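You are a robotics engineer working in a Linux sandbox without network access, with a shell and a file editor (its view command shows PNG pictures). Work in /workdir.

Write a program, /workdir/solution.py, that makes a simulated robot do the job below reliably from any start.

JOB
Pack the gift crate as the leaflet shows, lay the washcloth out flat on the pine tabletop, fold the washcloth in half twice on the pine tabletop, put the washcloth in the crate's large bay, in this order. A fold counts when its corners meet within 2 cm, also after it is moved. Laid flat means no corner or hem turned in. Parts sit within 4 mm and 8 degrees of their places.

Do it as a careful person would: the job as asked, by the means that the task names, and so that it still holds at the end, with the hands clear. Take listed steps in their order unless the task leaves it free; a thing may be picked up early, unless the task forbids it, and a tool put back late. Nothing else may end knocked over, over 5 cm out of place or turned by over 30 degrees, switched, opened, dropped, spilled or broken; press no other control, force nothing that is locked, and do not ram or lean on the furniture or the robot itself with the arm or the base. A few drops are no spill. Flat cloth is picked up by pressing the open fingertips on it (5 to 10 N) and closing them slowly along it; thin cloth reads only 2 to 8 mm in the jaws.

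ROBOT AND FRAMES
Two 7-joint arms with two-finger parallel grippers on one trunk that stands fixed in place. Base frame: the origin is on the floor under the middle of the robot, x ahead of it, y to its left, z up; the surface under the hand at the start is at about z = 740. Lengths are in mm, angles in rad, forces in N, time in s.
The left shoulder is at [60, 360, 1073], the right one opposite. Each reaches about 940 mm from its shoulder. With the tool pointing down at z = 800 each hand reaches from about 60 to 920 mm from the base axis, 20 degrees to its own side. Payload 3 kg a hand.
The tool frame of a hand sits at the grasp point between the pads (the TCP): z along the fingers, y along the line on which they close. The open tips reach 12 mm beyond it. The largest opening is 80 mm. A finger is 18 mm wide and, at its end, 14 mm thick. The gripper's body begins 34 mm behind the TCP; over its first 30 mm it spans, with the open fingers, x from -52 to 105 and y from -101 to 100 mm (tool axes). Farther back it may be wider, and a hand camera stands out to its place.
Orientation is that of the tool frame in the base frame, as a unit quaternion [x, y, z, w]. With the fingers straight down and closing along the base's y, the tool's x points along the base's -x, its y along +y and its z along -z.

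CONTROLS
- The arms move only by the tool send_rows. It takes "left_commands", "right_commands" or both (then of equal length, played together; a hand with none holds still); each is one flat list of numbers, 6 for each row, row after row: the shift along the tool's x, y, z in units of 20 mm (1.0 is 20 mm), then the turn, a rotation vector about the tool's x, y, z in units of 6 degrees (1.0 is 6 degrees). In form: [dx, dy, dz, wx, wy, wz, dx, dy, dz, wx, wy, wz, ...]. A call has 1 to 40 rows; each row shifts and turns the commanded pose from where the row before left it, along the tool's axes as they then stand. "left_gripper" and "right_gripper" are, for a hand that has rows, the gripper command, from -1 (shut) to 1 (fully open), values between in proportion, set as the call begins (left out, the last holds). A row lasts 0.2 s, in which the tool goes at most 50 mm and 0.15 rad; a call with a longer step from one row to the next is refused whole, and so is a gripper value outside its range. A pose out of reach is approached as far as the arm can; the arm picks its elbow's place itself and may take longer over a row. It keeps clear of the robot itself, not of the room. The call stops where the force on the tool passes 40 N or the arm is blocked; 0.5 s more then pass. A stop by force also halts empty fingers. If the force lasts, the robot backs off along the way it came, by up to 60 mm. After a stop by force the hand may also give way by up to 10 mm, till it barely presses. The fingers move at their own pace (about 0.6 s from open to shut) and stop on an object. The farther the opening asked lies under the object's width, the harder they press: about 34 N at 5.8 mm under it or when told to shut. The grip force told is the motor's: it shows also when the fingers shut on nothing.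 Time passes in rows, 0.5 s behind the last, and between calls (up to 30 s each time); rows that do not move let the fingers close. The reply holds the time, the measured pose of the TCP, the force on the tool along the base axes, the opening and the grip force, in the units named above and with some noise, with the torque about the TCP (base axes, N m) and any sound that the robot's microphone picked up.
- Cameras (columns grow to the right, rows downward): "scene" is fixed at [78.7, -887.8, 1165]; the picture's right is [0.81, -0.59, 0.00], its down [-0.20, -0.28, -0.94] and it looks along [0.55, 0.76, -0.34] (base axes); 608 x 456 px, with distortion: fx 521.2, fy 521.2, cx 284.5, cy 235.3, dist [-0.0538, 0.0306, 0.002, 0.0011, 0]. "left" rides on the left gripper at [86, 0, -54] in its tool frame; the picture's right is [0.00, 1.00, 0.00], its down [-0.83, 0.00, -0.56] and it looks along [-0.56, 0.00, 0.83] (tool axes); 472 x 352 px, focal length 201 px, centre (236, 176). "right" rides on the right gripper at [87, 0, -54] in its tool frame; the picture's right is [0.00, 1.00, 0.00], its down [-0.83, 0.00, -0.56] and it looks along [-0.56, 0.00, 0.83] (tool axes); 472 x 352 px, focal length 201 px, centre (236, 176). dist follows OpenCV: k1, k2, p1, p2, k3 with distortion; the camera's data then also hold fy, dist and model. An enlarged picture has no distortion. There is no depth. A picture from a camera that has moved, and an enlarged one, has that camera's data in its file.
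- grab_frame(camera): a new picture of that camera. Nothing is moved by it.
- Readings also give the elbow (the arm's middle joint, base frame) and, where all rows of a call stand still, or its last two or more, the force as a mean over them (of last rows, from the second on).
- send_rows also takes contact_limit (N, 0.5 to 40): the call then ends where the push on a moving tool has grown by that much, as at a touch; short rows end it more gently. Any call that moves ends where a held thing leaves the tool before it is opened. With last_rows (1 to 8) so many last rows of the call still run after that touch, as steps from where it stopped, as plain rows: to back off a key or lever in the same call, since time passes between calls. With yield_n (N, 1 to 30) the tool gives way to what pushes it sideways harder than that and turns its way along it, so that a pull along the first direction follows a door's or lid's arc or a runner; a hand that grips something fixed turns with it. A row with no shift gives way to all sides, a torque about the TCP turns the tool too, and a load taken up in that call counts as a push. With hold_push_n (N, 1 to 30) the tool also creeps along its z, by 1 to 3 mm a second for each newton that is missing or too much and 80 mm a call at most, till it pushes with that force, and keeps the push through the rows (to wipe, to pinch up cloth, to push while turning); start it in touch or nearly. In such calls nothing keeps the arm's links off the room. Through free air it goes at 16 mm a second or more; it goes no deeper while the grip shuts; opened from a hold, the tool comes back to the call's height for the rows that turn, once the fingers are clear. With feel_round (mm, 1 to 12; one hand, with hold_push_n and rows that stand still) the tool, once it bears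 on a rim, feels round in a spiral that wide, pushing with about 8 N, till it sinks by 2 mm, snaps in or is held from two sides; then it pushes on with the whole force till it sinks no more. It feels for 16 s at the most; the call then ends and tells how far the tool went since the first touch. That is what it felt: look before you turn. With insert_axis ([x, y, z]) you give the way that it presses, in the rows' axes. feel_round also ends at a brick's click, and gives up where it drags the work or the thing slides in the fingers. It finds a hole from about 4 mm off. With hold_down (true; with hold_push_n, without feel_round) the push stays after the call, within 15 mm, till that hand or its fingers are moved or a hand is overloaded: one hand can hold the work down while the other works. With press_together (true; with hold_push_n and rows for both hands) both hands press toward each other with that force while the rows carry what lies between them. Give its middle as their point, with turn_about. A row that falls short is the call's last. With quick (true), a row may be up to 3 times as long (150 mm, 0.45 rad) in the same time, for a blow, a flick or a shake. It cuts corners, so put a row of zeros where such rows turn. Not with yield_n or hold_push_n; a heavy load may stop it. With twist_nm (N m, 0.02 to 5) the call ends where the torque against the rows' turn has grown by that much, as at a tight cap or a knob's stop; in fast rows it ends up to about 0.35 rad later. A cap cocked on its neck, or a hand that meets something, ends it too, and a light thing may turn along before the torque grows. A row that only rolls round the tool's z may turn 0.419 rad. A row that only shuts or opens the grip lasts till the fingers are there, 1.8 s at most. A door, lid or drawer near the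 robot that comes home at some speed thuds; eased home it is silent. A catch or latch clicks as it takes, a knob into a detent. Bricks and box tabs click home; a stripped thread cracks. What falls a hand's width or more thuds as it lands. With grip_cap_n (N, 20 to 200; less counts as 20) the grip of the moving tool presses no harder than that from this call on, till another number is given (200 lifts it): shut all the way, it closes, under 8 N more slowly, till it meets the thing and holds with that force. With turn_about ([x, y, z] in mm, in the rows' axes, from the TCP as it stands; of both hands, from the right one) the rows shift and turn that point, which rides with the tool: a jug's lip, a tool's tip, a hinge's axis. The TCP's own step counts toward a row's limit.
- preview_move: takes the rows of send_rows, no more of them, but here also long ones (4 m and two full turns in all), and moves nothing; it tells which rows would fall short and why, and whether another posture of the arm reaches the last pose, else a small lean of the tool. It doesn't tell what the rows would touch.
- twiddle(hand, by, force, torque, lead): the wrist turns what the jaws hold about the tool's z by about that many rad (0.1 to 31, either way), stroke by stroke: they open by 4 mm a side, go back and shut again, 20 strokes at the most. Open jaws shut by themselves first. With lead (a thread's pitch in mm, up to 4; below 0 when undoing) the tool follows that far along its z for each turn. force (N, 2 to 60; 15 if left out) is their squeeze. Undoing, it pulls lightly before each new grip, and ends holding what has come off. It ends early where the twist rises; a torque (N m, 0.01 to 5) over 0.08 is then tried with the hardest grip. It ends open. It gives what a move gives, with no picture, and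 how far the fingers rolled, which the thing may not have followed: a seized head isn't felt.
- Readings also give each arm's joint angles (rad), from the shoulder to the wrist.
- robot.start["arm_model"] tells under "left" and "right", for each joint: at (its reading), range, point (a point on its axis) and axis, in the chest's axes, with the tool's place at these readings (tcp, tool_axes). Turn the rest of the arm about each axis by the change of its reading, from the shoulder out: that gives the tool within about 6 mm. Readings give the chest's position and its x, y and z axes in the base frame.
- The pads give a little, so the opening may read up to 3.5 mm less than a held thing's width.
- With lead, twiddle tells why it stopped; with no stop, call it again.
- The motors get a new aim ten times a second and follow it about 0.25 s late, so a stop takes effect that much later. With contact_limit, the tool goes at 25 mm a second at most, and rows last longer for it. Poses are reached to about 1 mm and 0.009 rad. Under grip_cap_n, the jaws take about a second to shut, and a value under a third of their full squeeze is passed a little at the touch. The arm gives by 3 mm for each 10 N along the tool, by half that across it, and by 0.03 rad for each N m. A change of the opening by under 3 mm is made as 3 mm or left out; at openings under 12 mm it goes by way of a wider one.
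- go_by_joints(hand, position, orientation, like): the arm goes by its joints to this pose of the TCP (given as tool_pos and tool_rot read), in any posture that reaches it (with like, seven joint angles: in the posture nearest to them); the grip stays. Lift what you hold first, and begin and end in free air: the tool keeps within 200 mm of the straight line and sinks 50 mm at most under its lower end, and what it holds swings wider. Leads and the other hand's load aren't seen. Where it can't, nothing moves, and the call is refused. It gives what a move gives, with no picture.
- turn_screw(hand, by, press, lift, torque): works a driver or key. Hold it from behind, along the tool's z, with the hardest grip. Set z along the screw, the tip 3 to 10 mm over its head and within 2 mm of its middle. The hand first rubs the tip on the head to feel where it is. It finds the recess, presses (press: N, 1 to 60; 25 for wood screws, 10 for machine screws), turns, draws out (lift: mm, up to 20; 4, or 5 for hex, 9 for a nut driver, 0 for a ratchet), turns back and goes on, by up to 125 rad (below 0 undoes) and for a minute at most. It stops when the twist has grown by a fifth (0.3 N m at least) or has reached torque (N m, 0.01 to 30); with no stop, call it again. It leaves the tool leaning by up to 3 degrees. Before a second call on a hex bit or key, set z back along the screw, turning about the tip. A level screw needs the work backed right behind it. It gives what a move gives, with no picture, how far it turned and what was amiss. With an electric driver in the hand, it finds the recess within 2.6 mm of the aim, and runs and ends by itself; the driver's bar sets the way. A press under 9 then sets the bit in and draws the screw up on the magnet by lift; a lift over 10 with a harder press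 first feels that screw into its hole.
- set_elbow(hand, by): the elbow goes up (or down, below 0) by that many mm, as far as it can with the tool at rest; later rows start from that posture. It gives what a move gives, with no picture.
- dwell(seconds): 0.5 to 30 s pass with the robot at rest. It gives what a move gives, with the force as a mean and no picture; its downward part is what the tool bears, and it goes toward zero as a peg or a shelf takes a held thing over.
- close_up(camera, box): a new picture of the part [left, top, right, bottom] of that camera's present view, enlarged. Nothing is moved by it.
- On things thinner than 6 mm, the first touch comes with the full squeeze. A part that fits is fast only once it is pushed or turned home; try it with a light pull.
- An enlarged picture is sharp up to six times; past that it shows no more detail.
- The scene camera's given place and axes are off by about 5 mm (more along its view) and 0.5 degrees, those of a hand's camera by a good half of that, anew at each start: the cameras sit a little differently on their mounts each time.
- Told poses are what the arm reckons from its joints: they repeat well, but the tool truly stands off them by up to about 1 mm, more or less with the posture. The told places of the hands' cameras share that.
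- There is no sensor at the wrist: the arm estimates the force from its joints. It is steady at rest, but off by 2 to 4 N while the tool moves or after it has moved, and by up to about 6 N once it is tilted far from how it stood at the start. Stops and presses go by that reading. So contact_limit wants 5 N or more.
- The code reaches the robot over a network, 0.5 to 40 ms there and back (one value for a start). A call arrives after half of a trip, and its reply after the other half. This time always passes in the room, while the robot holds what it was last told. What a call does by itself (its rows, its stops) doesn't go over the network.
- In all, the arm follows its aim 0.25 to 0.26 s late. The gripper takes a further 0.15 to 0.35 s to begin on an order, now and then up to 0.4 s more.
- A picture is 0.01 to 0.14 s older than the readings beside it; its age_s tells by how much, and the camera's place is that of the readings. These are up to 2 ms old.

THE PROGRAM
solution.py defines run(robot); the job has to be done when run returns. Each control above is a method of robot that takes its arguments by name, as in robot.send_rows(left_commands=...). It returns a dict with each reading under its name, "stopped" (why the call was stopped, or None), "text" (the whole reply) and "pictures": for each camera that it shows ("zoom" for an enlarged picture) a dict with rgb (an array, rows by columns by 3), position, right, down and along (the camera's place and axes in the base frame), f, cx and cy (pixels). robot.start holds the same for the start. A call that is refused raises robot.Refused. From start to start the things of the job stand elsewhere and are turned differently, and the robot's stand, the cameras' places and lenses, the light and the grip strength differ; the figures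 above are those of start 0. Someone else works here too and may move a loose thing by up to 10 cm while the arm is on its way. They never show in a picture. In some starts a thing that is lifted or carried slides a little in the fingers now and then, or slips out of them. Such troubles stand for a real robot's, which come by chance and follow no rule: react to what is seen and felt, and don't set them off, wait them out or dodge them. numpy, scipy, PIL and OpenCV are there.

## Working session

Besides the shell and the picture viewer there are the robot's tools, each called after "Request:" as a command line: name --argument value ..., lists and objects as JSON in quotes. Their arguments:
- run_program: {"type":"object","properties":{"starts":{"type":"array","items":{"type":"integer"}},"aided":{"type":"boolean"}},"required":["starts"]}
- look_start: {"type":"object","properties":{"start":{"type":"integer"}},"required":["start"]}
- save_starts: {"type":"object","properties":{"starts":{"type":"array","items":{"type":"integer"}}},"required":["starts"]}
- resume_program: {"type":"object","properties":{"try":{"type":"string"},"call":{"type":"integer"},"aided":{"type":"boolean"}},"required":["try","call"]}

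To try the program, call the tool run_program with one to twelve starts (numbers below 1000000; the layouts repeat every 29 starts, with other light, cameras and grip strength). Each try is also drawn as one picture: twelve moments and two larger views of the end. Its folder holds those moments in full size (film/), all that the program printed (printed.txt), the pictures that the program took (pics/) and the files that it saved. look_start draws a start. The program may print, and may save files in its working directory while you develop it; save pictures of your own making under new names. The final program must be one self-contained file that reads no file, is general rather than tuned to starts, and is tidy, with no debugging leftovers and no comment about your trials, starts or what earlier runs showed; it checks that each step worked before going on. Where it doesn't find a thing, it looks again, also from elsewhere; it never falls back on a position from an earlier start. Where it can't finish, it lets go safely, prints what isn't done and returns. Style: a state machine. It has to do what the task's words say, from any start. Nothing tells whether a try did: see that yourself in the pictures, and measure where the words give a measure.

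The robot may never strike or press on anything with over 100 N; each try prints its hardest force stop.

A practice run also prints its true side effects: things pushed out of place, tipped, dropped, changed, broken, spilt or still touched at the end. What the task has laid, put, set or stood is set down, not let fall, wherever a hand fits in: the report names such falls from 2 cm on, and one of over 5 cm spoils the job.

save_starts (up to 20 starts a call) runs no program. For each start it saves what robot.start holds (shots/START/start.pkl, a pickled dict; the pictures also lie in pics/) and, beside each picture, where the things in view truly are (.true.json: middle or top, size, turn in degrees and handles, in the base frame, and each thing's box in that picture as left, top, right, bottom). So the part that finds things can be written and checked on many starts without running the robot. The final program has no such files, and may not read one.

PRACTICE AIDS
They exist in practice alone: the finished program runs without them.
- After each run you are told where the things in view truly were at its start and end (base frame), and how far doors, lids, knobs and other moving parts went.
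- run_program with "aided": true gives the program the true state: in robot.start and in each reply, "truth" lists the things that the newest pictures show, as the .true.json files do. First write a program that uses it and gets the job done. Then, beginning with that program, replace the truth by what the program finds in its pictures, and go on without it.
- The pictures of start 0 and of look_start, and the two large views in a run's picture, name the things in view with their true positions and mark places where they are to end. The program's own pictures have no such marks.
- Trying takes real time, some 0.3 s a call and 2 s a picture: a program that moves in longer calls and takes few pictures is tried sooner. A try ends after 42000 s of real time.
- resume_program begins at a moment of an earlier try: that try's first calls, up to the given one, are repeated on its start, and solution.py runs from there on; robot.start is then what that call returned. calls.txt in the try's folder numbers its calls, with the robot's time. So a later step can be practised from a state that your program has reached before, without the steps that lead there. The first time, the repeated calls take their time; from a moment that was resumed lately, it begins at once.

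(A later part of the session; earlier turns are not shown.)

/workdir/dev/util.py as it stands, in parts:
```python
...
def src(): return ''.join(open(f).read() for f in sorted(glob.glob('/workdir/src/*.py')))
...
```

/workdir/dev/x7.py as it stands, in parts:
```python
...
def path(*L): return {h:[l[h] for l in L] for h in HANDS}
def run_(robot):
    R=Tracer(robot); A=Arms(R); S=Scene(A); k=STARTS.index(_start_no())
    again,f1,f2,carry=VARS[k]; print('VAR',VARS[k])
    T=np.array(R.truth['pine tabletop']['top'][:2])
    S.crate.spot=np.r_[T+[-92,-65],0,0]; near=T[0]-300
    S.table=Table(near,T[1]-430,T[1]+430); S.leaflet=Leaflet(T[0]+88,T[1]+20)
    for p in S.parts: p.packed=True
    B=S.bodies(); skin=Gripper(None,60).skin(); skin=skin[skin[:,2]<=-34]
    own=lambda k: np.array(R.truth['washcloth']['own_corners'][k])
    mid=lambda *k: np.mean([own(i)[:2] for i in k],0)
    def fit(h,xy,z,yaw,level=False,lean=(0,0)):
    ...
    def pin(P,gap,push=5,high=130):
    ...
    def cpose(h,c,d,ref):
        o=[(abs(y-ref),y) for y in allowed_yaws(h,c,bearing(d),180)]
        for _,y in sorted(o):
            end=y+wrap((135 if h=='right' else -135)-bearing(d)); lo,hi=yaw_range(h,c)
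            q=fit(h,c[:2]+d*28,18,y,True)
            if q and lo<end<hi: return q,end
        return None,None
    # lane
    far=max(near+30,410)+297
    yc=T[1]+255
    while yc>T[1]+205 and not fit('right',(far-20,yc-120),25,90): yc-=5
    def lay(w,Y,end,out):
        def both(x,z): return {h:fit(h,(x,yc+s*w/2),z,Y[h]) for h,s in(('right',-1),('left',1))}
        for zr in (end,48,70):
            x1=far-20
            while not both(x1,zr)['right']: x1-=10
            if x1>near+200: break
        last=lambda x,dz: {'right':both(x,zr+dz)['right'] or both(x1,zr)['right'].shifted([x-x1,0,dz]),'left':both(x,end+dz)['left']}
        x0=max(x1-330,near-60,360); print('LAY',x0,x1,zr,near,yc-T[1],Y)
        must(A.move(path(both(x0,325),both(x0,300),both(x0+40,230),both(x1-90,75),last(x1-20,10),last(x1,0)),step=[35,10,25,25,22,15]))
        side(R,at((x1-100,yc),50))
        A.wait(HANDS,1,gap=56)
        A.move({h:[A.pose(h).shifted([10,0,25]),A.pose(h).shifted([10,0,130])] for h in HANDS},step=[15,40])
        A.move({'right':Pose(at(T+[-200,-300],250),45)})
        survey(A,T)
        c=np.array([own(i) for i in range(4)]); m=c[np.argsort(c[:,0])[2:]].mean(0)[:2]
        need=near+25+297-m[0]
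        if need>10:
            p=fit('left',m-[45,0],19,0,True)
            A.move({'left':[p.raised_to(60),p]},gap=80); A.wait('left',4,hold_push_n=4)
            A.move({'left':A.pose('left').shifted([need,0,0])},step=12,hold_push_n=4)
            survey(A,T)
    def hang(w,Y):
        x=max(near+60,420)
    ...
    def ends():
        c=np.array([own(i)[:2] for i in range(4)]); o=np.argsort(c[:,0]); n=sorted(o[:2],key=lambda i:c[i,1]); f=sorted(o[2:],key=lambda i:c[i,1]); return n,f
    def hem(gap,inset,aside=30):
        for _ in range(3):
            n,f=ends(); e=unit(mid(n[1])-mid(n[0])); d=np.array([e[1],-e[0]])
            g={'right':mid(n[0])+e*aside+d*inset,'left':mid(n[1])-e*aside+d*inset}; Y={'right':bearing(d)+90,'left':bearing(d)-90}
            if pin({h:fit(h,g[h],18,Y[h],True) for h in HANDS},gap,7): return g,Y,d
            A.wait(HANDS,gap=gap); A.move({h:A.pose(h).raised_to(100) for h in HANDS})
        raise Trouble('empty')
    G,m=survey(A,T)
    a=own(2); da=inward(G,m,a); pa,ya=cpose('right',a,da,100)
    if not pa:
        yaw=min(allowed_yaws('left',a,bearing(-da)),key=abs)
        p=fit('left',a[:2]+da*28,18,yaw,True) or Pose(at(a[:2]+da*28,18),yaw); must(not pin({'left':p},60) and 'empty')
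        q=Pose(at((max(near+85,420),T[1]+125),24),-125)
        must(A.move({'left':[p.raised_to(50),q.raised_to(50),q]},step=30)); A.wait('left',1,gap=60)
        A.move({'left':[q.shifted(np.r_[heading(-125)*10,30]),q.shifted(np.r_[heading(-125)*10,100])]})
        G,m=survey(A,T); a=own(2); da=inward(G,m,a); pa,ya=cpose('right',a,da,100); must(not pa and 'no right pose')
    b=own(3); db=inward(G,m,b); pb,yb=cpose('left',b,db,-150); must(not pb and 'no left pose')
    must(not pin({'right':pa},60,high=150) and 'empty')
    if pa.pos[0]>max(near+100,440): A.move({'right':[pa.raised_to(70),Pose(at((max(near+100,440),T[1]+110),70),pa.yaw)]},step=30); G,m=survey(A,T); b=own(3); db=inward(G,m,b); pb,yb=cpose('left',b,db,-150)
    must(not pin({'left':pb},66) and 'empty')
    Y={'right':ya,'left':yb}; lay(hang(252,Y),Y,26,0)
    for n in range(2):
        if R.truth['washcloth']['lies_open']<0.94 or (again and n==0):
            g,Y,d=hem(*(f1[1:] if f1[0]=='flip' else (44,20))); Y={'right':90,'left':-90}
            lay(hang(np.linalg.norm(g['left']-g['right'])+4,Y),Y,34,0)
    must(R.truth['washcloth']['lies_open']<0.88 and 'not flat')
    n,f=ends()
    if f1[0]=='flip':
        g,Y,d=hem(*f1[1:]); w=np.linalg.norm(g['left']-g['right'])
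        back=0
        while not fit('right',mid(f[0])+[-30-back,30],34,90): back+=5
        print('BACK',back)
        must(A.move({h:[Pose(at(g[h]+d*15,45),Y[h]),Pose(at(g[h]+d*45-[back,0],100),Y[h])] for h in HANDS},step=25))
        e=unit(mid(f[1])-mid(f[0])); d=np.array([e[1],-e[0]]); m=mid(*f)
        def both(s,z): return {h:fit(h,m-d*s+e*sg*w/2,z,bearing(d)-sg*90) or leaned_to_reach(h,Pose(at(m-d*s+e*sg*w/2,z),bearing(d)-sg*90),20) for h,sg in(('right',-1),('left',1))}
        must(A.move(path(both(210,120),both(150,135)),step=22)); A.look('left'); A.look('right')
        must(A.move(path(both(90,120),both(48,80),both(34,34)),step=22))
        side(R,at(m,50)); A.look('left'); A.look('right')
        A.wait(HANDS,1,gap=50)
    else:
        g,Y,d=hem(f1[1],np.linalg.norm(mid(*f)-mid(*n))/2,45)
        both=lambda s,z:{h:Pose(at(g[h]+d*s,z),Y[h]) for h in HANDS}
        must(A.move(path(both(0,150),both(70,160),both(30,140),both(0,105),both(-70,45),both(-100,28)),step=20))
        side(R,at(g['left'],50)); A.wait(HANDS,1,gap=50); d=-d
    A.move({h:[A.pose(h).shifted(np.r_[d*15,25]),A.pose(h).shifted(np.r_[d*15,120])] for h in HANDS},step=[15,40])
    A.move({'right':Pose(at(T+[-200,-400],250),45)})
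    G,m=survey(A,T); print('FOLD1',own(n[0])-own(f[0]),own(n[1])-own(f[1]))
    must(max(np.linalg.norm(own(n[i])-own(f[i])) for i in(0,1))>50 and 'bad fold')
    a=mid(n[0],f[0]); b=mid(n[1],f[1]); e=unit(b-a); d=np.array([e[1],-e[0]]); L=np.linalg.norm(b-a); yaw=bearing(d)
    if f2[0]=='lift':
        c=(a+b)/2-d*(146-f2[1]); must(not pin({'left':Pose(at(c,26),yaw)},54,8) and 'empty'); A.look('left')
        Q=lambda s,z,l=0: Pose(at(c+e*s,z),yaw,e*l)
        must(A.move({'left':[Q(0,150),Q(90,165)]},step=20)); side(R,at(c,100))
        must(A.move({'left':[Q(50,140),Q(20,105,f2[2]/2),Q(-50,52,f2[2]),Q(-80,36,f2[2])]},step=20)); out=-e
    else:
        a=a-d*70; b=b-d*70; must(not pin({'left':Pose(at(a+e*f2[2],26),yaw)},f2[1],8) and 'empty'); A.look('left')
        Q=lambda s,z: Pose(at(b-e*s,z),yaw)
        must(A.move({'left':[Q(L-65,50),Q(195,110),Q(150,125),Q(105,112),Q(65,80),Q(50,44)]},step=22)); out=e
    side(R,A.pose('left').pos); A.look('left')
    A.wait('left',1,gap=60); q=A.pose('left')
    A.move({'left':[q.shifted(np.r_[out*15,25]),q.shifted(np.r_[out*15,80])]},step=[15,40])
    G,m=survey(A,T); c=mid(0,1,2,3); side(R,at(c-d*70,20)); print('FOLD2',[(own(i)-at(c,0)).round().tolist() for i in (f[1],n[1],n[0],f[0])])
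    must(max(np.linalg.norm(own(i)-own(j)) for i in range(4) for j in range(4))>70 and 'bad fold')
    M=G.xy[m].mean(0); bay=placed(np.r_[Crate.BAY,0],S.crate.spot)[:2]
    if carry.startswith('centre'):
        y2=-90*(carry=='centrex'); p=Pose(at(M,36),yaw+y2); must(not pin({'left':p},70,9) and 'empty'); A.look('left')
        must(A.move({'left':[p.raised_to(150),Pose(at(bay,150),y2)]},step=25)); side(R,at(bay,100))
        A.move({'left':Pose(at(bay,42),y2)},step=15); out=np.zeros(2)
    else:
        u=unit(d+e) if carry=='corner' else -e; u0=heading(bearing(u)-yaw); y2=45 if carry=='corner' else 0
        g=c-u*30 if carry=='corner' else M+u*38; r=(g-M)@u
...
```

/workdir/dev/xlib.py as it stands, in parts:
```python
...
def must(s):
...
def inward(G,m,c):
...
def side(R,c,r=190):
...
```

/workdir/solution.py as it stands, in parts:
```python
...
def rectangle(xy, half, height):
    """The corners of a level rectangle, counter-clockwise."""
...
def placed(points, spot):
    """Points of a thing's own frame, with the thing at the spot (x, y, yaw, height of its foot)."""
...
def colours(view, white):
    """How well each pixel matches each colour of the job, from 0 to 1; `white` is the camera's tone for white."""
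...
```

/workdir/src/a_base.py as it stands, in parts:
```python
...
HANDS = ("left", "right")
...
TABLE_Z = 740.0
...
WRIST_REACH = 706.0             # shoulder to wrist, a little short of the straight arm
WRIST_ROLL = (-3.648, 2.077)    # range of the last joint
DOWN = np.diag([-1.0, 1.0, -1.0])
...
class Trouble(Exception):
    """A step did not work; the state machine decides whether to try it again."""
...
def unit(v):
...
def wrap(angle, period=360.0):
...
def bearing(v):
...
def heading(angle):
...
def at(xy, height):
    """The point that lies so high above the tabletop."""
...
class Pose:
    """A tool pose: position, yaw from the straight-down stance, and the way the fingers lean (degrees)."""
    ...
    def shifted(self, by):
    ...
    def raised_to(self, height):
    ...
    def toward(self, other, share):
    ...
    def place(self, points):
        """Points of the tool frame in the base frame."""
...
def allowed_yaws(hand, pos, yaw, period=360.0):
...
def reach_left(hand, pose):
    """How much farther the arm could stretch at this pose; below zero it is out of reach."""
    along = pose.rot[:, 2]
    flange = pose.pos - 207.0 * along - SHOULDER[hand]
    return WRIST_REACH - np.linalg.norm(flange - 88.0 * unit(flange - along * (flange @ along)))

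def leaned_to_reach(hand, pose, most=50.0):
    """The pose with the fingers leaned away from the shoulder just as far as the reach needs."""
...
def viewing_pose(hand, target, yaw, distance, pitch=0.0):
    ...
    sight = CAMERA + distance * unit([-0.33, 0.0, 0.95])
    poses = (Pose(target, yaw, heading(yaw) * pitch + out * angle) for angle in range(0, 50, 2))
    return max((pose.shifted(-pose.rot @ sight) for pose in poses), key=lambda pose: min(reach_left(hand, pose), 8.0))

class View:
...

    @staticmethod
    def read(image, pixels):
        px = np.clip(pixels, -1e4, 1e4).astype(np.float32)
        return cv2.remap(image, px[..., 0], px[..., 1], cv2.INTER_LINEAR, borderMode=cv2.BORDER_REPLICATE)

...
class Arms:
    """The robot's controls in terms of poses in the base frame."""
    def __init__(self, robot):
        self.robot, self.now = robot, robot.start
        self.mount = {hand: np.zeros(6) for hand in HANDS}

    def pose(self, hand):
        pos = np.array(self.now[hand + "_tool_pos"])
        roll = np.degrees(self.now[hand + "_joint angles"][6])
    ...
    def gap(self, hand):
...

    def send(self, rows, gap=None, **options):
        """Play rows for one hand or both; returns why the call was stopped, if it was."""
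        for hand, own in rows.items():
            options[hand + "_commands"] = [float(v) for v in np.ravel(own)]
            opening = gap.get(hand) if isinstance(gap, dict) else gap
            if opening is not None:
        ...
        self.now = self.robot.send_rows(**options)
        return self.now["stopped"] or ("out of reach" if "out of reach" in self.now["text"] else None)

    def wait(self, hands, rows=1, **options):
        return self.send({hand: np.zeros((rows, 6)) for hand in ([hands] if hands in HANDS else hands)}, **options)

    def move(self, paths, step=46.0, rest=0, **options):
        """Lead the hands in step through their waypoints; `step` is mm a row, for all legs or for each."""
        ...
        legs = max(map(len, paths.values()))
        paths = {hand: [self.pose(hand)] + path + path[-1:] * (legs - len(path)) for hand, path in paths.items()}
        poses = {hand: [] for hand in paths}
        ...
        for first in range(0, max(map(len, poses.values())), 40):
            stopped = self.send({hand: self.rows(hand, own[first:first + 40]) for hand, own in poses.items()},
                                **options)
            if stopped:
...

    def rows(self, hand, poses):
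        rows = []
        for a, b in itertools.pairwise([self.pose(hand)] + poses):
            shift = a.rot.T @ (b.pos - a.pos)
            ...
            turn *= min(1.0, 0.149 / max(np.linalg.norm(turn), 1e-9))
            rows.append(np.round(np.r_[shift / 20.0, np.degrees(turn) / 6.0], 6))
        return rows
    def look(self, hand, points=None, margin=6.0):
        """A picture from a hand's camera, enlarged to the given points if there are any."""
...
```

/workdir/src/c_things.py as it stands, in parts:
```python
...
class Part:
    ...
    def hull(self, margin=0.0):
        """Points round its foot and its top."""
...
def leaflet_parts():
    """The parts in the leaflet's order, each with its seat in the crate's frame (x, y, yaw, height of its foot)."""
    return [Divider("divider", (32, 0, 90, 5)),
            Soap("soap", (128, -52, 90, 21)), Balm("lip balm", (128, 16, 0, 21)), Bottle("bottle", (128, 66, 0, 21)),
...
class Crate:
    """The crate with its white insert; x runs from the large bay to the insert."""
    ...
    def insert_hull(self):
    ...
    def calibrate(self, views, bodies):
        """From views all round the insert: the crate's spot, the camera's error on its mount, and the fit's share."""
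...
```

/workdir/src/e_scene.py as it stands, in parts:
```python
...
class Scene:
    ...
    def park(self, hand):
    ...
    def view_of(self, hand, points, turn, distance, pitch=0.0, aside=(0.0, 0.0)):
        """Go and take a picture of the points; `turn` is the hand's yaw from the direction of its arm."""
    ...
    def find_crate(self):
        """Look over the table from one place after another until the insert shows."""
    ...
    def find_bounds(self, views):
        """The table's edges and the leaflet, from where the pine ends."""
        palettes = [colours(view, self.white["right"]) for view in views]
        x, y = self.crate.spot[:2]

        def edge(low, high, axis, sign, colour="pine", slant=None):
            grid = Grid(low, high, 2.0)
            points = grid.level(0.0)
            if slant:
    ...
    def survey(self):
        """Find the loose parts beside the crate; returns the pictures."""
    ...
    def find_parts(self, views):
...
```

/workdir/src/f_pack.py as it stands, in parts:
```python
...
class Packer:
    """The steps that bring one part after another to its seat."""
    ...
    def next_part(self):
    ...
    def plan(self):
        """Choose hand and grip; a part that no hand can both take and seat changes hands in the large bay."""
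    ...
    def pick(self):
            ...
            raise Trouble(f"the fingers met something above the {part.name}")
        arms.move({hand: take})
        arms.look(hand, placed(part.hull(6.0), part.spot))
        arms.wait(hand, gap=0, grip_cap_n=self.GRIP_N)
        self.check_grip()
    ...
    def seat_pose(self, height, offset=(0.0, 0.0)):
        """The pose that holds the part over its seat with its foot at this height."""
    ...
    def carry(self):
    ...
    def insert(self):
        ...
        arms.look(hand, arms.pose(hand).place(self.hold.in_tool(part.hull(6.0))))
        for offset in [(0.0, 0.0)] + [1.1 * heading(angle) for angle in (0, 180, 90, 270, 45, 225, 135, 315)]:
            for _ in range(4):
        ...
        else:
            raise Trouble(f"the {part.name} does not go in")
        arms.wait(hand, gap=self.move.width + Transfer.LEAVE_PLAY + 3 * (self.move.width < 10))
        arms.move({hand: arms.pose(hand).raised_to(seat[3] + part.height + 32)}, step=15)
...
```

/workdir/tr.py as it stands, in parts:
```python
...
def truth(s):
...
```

View /workdir/tmp/a.png

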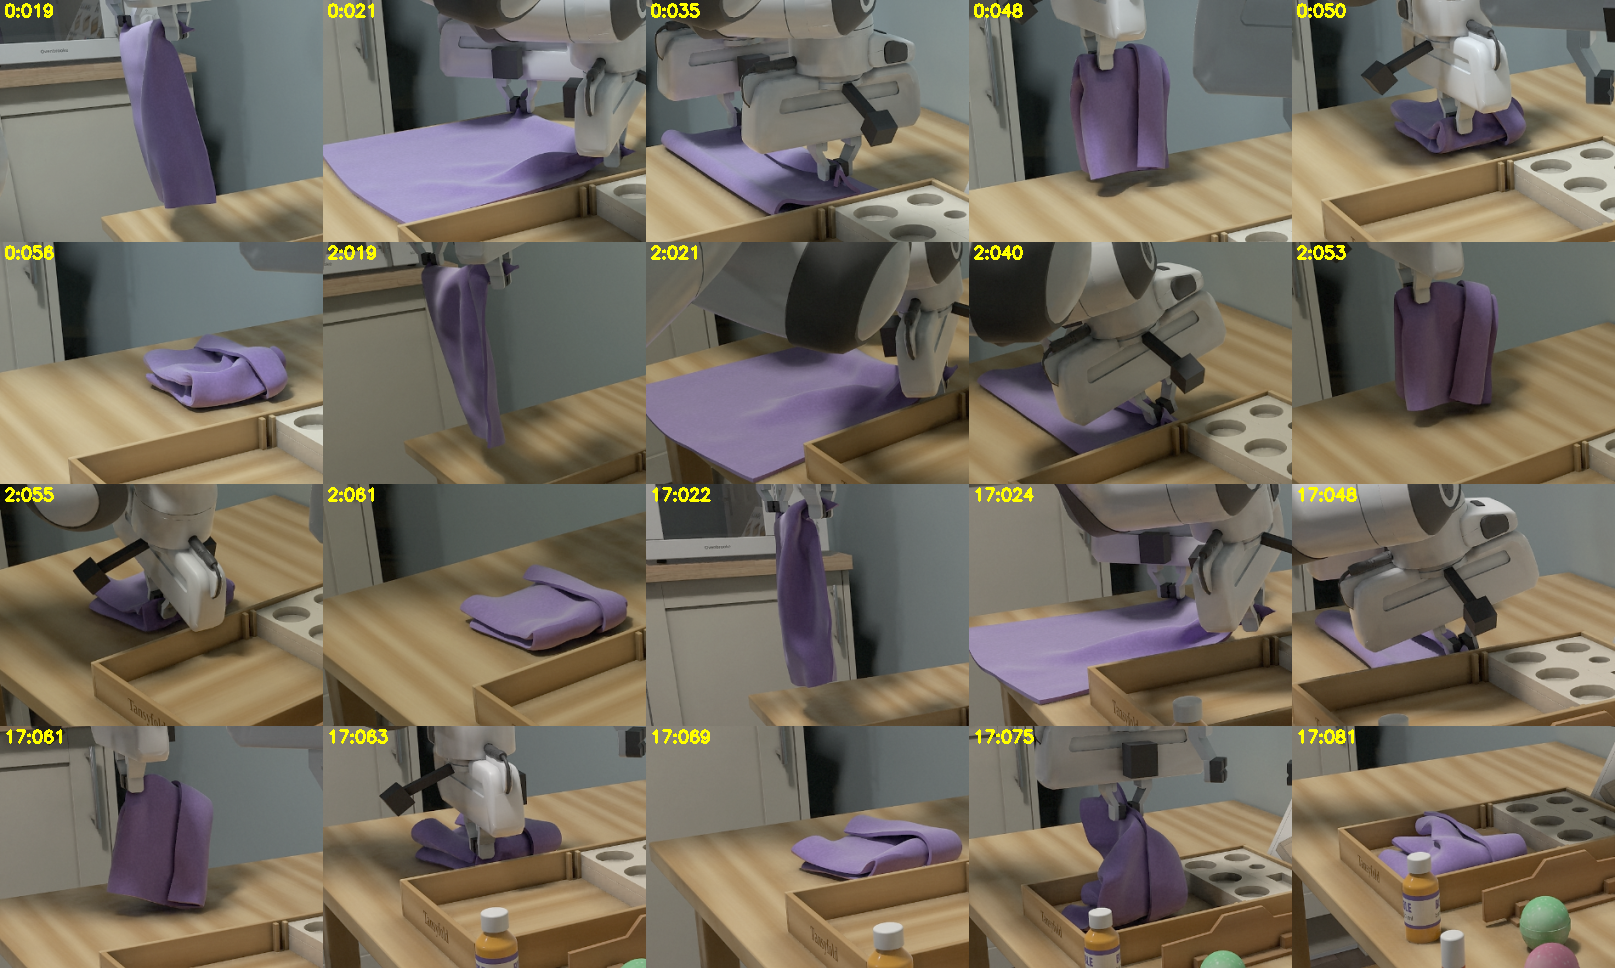

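```bash
cd /workdir && python3 - <<'E'
import re
def sub(f,a,b,n=1):
    s=open(f).read(); assert a in s,(f,a); open(f,'w').write(s.replace(a,b) if n==0 else s.replace(a,b,n))
f='src/a_base.py'
sub(f,'''WRIST_ROLL =''','''WRIST_ROOM = 280.0              # the least that the wrist stays ahead of the shoulder
WRIST_ROLL =''')
sub(f,'''    """How much farther the arm could stretch at this pose; below zero it is out of reach."""''','''    """How much farther the arm could stretch or draw in at this pose; below zero it is out of reach."""''')
sub(f,'''    return WRIST_REACH - np.linalg.norm(flange - 88.0 * unit(flange - along * (flange @ along)))''',
'''    wrist = flange - 88.0 * unit(flange - along * (flange @ along))
    return min(WRIST_REACH - np.linalg.norm(wrist), flange[0] - WRIST_ROOM)''')
sub(f,'''for angle in range(0, 50, 2))
''','''for angle in sorted(range(-30, 50, 2), key=abs))
''')
sub(f,"min(reach_left(hand, pose), 8.0))","min(reach_left(hand, pose), 15.0))")
sub(f,'''        self.mount = {hand: np.zeros(6) for hand in HANDS}
''','''        self.mount = {hand: np.zeros(6) for hand in HANDS}
        self.aim = {hand: self.pose(hand) for hand in HANDS}    # where the next rows begin
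        self.readings = dict.fromkeys(HANDS, 1)                 # how many readings that rests on
''')
sub(f,'''    def send(self, rows, gap=None, **options):
        """Play rows for one hand or both; returns why the call was stopped, if it was."""
        for hand, own in rows.items():
            options[hand + "_commands"] = [float(v) for v in np.ravel(own)]
''','''    def send(self, poses, gap=None, **options):
        """Play one row for each pose, with one hand or both; returns why the call was stopped, if it was."""
        for hand, own in poses.items():
            options[hand + "_commands"] = self.rows([self.aim[hand]] + own)
''')
sub(f,'''        return self.now["stopped"] or ("out of reach" if "out of reach" in self.now["text"] else None)

    def wait(self, hands, rows=1, **options):
        return self.send({hand: np.zeros((rows, 6)) for hand in ([hands] if hands in HANDS else hands)}, **options)
''','''        stopped = self.now["stopped"] or ("out of reach" if "out of reach" in self.now["text"] else None)
        for hand, own in poses.items():
            self.track(hand, None if stopped or "hold_push_n" in options else own[-1])
        return stopped

    def track(self, hand, goal):
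        """Each move ends a little off its aim, so the aim is averaged over the readings since the last stop."""
        read = self.pose(hand)
        if goal is None or np.linalg.norm(goal.pos - read.pos) + abs(goal.yaw - read.yaw) > 2.5:
            self.aim[hand], self.readings[hand] = read, 0
        elif goal is not self.aim[hand]:
            self.readings[hand] = min(self.readings[hand] + 1, 5)
            self.aim[hand] = goal.toward(read, 1 / self.readings[hand])

    def wait(self, hands, rows=1, **options):
        return self.send({hand: [self.aim[hand]] * rows for hand in ([hands] if hands in HANDS else hands)}, **options)
''')
sub(f,"paths = {hand: [self.pose(hand)] + path","paths = {hand: [self.aim[hand]] + path")
sub(f,'''self.send({hand: self.rows(hand, own[first:first + 40]) for hand, own in poses.items()},
                                **options)''','''self.send({hand: own[first:first + 40] for hand, own in poses.items()}, **options)''')
sub(f,'''    def rows(self, hand, poses):
        rows = []
        for a, b in itertools.pairwise([self.pose(hand)] + poses):''','''    @staticmethod
    def rows(poses):
        rows = []
        for a, b in itertools.pairwise(poses):''')
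sub(f,'''            rows.append(np.round(np.r_[shift / 20.0, np.degrees(turn) / 6.0], 6))''','''            rows += np.round(np.r_[shift / 20.0, np.degrees(turn) / 6.0], 6).tolist()''')
f='src/c_things.py'
s=open(f).read(); s=s.replace(", 21))",", 24))").replace("(32, 0, 90, 5)","(32, 0, 90, 5.5)"); open(f,'w').write(s)
f='src/e_scene.py'
sub(f,'''        palettes = [colours(view, self.white["right"]) for view in views]
        x, y = self.crate.spot[:2]

        def edge''','''        x, y = self.crate.spot[:2]
        views = views + [self.view_of("right", rectangle((x + 110, y + 20), (200, 200), TABLE_Z), 75, 320)]
        palettes = [colours(view, self.white["right"]) for view in views]

        def edge''')
f='src/f_pack.py'
s=open(f).read()
i=s.index("        for offset in [(0.0, 0.0)]"); j=s.index("        else:\n            raise Trouble(f\"the {part.name} does not go in")
s=s[:i]+'''        hover = mouth + 12
        for offset in [(0.0, 0.0)] * 2 + [1.1 * heading(angle) for angle in (0, 180, 90, 270)]:
            arms.move({hand: self.seat_pose(hover, offset)}, step=8)
            arms.move({hand: self.seat_pose(seat[3] - 6, offset)}, step=3, contact_limit=7)
            depth = arms.pose(hand).place(self.hold.pos)[2] - TABLE_Z
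            print("DEPTH", part.name, offset, round(depth, 1))
            if depth < seat[3] + 5:
                break
            hover = depth + 14
'''+s[j:]
s=s.replace("        arms.move({hand: take})\n        arms.look(hand, placed(part.hull(6.0), part.spot))\n","")
open(f,'w').write(s)

s=open('dev/x7.py').read()
i=s.index("LEANS=")
s='''STARTS=[58,59,61,70,76,77,85,60,63,73,75,79]
#    release  fold2 (from tube, lean, way) carry(inset,lean)
VARS=[(45,(70,0,'y'),(28,0)),(45,(70,20,'y'),(24,0)),(60,(70,0,'x'),(28,25)),(60,(70,20,'x'),(24,25)),(30,(70,0,'edge'),(28,0)),(30,(70,20,'edge'),(24,0)),
      (45,(85,0,'y'),(28,25)),(60,(85,20,'x'),(24,25)),(45,(85,0,'edge'),(32,0)),(45,(70,20,'edge'),(32,25)),(60,(85,20,'y'),(28,0)),(45,(70,0,'x'),(28,25))]
np.set_printoptions(precision=2,suppress=True,linewidth=170,legacy='1.25')
def pack(R,A,S):
    K=Packer(S)
    v=S.find_crate(); vl=A.look('left'); S.calibrate('right'); V=S.survey(); S.find_bounds(V+[v,vl]); S.find_parts(V)
    print('BOUNDS',vars(S.table),vars(S.leaflet),R.truth.get('pine tabletop')['top'])
    n=0
    while K.next_part() and n<4:
        m=None
        try:
            K.plan(); m=K.move; print('PLAN',m.part.name,m.hand,m.pitch,m.width,m.take.yaw,m.leave.yaw,m.seat)
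            K.pick(); K.carry(); K.insert()
        except Trouble as e:
            print('TROUBLE',e); n+=1
            if K.hold and A.gap(m.hand)>1.5: A.wait(m.hand,gap=m.width+8)
            K.hold=None
            if m: A.move({m.hand:A.pose(m.hand).raised_to(150)})
            S.park('left'); S.find_parts(S.survey())
    S.park('left')
    S.view_of('right',S.crate.insert_hull(),0,260,-15)
'''+s[i:]
s=s.replace("again,f1,f2,carry=VARS[k]; print('VAR',VARS[k])","""rel,f2,carry=VARS[k]; print('VAR',VARS[k])
    try: pack(R,A,S)
    except Trouble as e: print('TROUBLE',e)
    S.park('right'); A.wait(HANDS,grip_cap_n=200); print('CLOTH')""")
s=s.replace("A.wait(HANDS,1,gap=56)","A.wait(HANDS,2,gap=80)").replace("for zr in (end,48,70)","for zr in (end,max(end,48),70)")
s=s.replace("far=max(near+30,410)+297","far=max(near+20,390)+297")
s=s.replace("""        need=near+25+297-m[0]
        if need>10:
            p=fit('left',m-[45,0],19,0,True)
            A.move({'left':[p.raised_to(60),p]},gap=80); A.wait('left',4,hold_push_n=4)
            A.move({'left':A.pose('left').shifted([need,0,0])},step=12,hold_push_n=4)
            survey(A,T)
""","""        slide(m-[45,0],[max(25,near+20+297-m[0]),0])
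    def slide(xy,by,yaw=0,gap=80,turn=0):
        p=fit('left',xy,21,yaw,True) or Pose(at(xy,21),yaw)
        A.move({'left':[p.raised_to(130),p.raised_to(50),p]},step=[46,46,20],gap=gap); A.wait('left',4,hold_push_n=5)
        q=A.pose('left').shifted(by); q.yaw+=turn
        A.move({'left':q},step=16,hold_push_n=5)
        return survey(A,T)
""")
i=s.index("    def hem(")
s=s[:i]+'''    G,m=survey(A,T)
    a=own(2); da=inward(G,m,a); yaw=min(allowed_yaws('left',a,bearing(-da)),key=abs); to=np.array([max(near+50,400),T[1]+115])
    if k%3:
        G,m=slide(a[:2]+da*26,to-a[:2]-da*26,yaw,4,-115-yaw)
    else:
        p=fit('left',a[:2]+da*28,18,yaw,True) or Pose(at(a[:2]+da*28,18),yaw); must(not pin({'left':p},60) and 'empty')
        q=Pose(at(to,32),-115)
        must(A.move({'left':[p.raised_to(50),q.raised_to(50),q]},step=30)); A.wait('left',2,gap=80)
        G,m=survey(A,T)
    a=own(2); da=inward(G,m,a); pa,ya=cpose('right',a,da,100); must(not pa and 'no right pose')
    b=own(3); db=inward(G,m,b); pb,yb=cpose('left',b,db,-150); must(not pb and 'no left pose')
    must(not pin({'left':pb},66) and 'empty'); must(not pin({'right':pa},64,high=150) and 'empty')
    Y={'right':ya,'left':yb}; lay(hang(252,Y),Y,rel,0)
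    must(R.truth['washcloth']['lies_open']<0.88 and 'not flat')
    n,f=ends(); Ls=[np.linalg.norm(mid(f[i])-mid(n[i])) for i in(0,1)]
    def centre():
        e=unit(mid(f[1])-mid(f[0])); d=np.array([e[1],-e[0]]); a,b=[mid(f[i])-unit(mid(f[i])-mid(n[i]))*Ls[i]/2 for i in(0,1)]
        e=unit(b-a); d=np.array([e[1],-e[0]])
        return {'right':a+e*36,'left':b-e*36},{'right':bearing(d)+90,'left':bearing(d)-90}
    g,Y=centre(); back=0
    while not fit('right',g['right']-[back,0],18,Y['right'],True): back+=10
    if back: print('BACK',back); slide(mid(*n)+[max(45,back+5),0],[-back-5,0]); g,Y=centre()
    must(not pin({h:fit(h,g[h],20,Y[h],True) or Pose(at(g[h],20),Y[h]) for h in HANDS},46,7) and 'empty')
    w=np.linalg.norm(g['left']-g['right']); x1=max(near+175,590); x0=max(x1-230,near-40,365)
    both=lambda x,z:{h:fit(h,(x,yc+s*w/2),z,-s*90) or leaned_to_reach(h,Pose(at((x,yc+s*w/2),z),-s*90),15) for h,s in(('right',-1),('left',1))}
    while not fit('right',(x1,yc-w/2),30,90): x1-=5
    must(A.move(path({h:A.pose(h).raised_to(150) for h in HANDS},both(x0,165)),step=22,rest=3)); side(R,at((x0,yc),100))
    must(A.move(path(both(x0+10,145 if x0>near-30 else 115),both(x0+90,118 if x0>near-30 else 95),both(x1-35,48),both(x1,30)),step=18))
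    side(R,at((x1,yc),50)); A.wait(HANDS,2,gap=60)
    A.move({h:[A.pose(h).shifted([5,0,25]),A.pose(h).shifted([5,0,120])] for h in HANDS},step=[15,40])
    A.move({'right':Pose(at(T+[-200,-400],250),45)})
    G,m=survey(A,T); print('FOLD1',own(n[0])-own(f[0]),own(n[1])-own(f[1]))
    must(max(np.linalg.norm(own(n[i])-own(f[i])) for i in(0,1))>50 and 'bad fold')
    for push in (8,10,12):
        a=mid(n[0],f[0]); b=mid(n[1],f[1]); e=unit(b-a); d=np.array([e[1],-e[0]]); yaw=bearing(d)
        c=(a+b)/2+d*(146-f2[0]); pin({'left':Pose(at(c,26),yaw)},60,push); A.look('left')
        if A.gap('left')>6.5: break
        A.wait('left',2,gap=60); G,m=survey(A,T)
    if f2[2]=='x': o=np.array([max(near+40,430),T[1]+260]); u=np.array([1.,0]); y2=-90; W=[(0,165),(10,145),(130,115),(200,75),(250,48),(275,36)]
    elif f2[2]=='y': o=np.array([c[0],T[1]+400]); u=np.array([0,-1.]); y2=0; W=[(0,165),(10,145),(100,118),(160,80),(210,48),(235,36)]
    else: o=np.array([c[0],T[1]+475]); u=np.array([0,-1.]); y2=0; W=[(0,165),(0,85),(110,70),(230,48),(255,36)]
    Q=[Pose(at(o+u*s,z),y2,-u*f2[1]*min(1,i/2)) for i,(s,z) in enumerate(W)]
    must(A.move({'left':[A.pose('left').raised_to(155),Q[0]]},step=20,rest=3)); side(R,at(o,100))
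    must(A.move({'left':Q[1:]},step=18)); side(R,A.pose('left').pos); A.look('left')
    A.wait('left',2,gap=70); q=A.pose('left')
    A.move({'left':[q.shifted(np.r_[u*5,25]),q.shifted(np.r_[u*5,80])]},step=[15,40])
    G,m=survey(A,T); c=mid(0,1,2,3); M=G.xy[m].mean(0); side(R,at(M,20),130); order=sorted(range(4),key=lambda i:own(i)[2]); print('FOLD2',[(own(i)-at(c,0)).round().astype(int).tolist() for i in order])
    must(max(np.linalg.norm(own(i)-own(j)) for i in range(4) for j in range(4))>70 and 'bad fold')
    bay=placed(np.r_[Crate.BAY,0],S.crate.spot)[:2]; u=unit(c-M); P=G.xy[m]; tip=c+u*np.max((P-c)@u)
    yaw=min(allowed_yaws('left',c,bearing(u),180),key=abs); b0=45+90*round((bearing(u)-45)/90); u0=heading(b0); y2=yaw+wrap(b0-bearing(u))
    S.view_of('left',rectangle(c,(45,45),750),-yaw,170,25)
    g=tip-u*carry[0]; r=(g-M)@u; p=Pose(at(g,22),yaw); must(not pin({'left':p},80,6,high=90) and 'empty'); A.look('left'); l=-u0*carry[1]
    must(A.move({'left':[p.shifted(np.r_[-u*10,50]),p.shifted(np.r_[-u*60,210]),Pose(at(bay-u0*50,255),y2)]},step=28,rest=3)); side(R,at(bay,130))
    A.move({'left':[Pose(at(bay-u0*50,190),y2),Pose(at(bay-u0*20,140),y2,l/2),Pose(at(bay+u0*(r-30),80),y2,l),Pose(at(bay+u0*(r-8),42),y2,l)]},step=18)
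    A.look('left'); side(R,at(bay,30),130); A.wait('left',2,gap=56); q=A.pose('left')
    A.move({'left':[q.shifted([0,0,40]),Pose(at(bay+[40,0],220),0,(-20,0))]},step=[15,40]); A.look('left'); side(R,at(bay,30),130)
    print('BAY',[(own(i)-at(bay,0)).round().astype(int).tolist() for i in order],R.truth['washcloth']['lies_open'],R.truth['washcloth']['top_z'])
'''
open('dev/x8.py','w').write(s)
E
cat src/*.py dev/trace.py dev/xlib.py dev/x8.py > solution.py; python3 -m pyflakes solution.py 2>&1 | head; cat > dev/fake.py <<'E'
# kinematic dry run: replays nothing, only checks that Arms works
import sys; sys.path.insert(0,'dev')
from util import *
exec(src())
st=pickle.load(open('shots/0/start.pkl','rb'))
class R:
    start=st; now=dict(st)
    def send_rows(s,**k):
        n=dict(s.now)
        for h in HANDS:
            if h+'_commands' in k:
                p=np.array(n[h+'_tool_pos']); r=Rotation.from_quat(n[h+'_tool_rot'])
                for row in np.reshape(k[h+'_commands'],(-1,6)): p=p+r.apply(row[:3]*20); r=r*Rotation.from_rotvec(np.radians(row[3:]*6))
                n[h+'_tool_pos']=p.tolist(); n[h+'_tool_rot']=r.as_quat().tolist()
        n['stopped']=None; n['text']=''; s.now=n; return n
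A=Arms(R()); A.move({'right':Pose(at((600,-100),200),40,(5,5))}); A.wait('right',2); A.wait(HANDS); print(vars(A.pose('right')),vars(A.aim['right']),A.readings)
E
python3 dev/fake.py; python3 dev/g8.py 1 15 | cut -c1-150
```

```text
python3.13: No module named pyflakes
{'pos': array([ 600., -100.,  940.]), 'yaw': 40.00000707083271, 'lean': array([5., 5.])} {'pos': array([ 600., -100.,  940.]), 'yaw': 40.000003535416354, 'lean': array([5., 5.])} {'left': 1, 'right': 2}
 1 |div r p0 w5 175>90 r20,4.5 |soa r p10 w56 78>0 r6,4.7 |lip r p-10 w19 -3>0 r19,13.2 |bot r p0 w34 138>135 r38,16.0 |blu r p-10 w48 63>180 r18,7.1 
15 |div l p0 w5 -185>-89 r17,4.5 RELAYTrue |soa l p-30 w56 -89>-180 r6,3.3 |lip l p-20 w19 -178>-180 r22,11.6 |bot l p-40 w34 -219>-195 r1,4.6 |blu r 
1432
```

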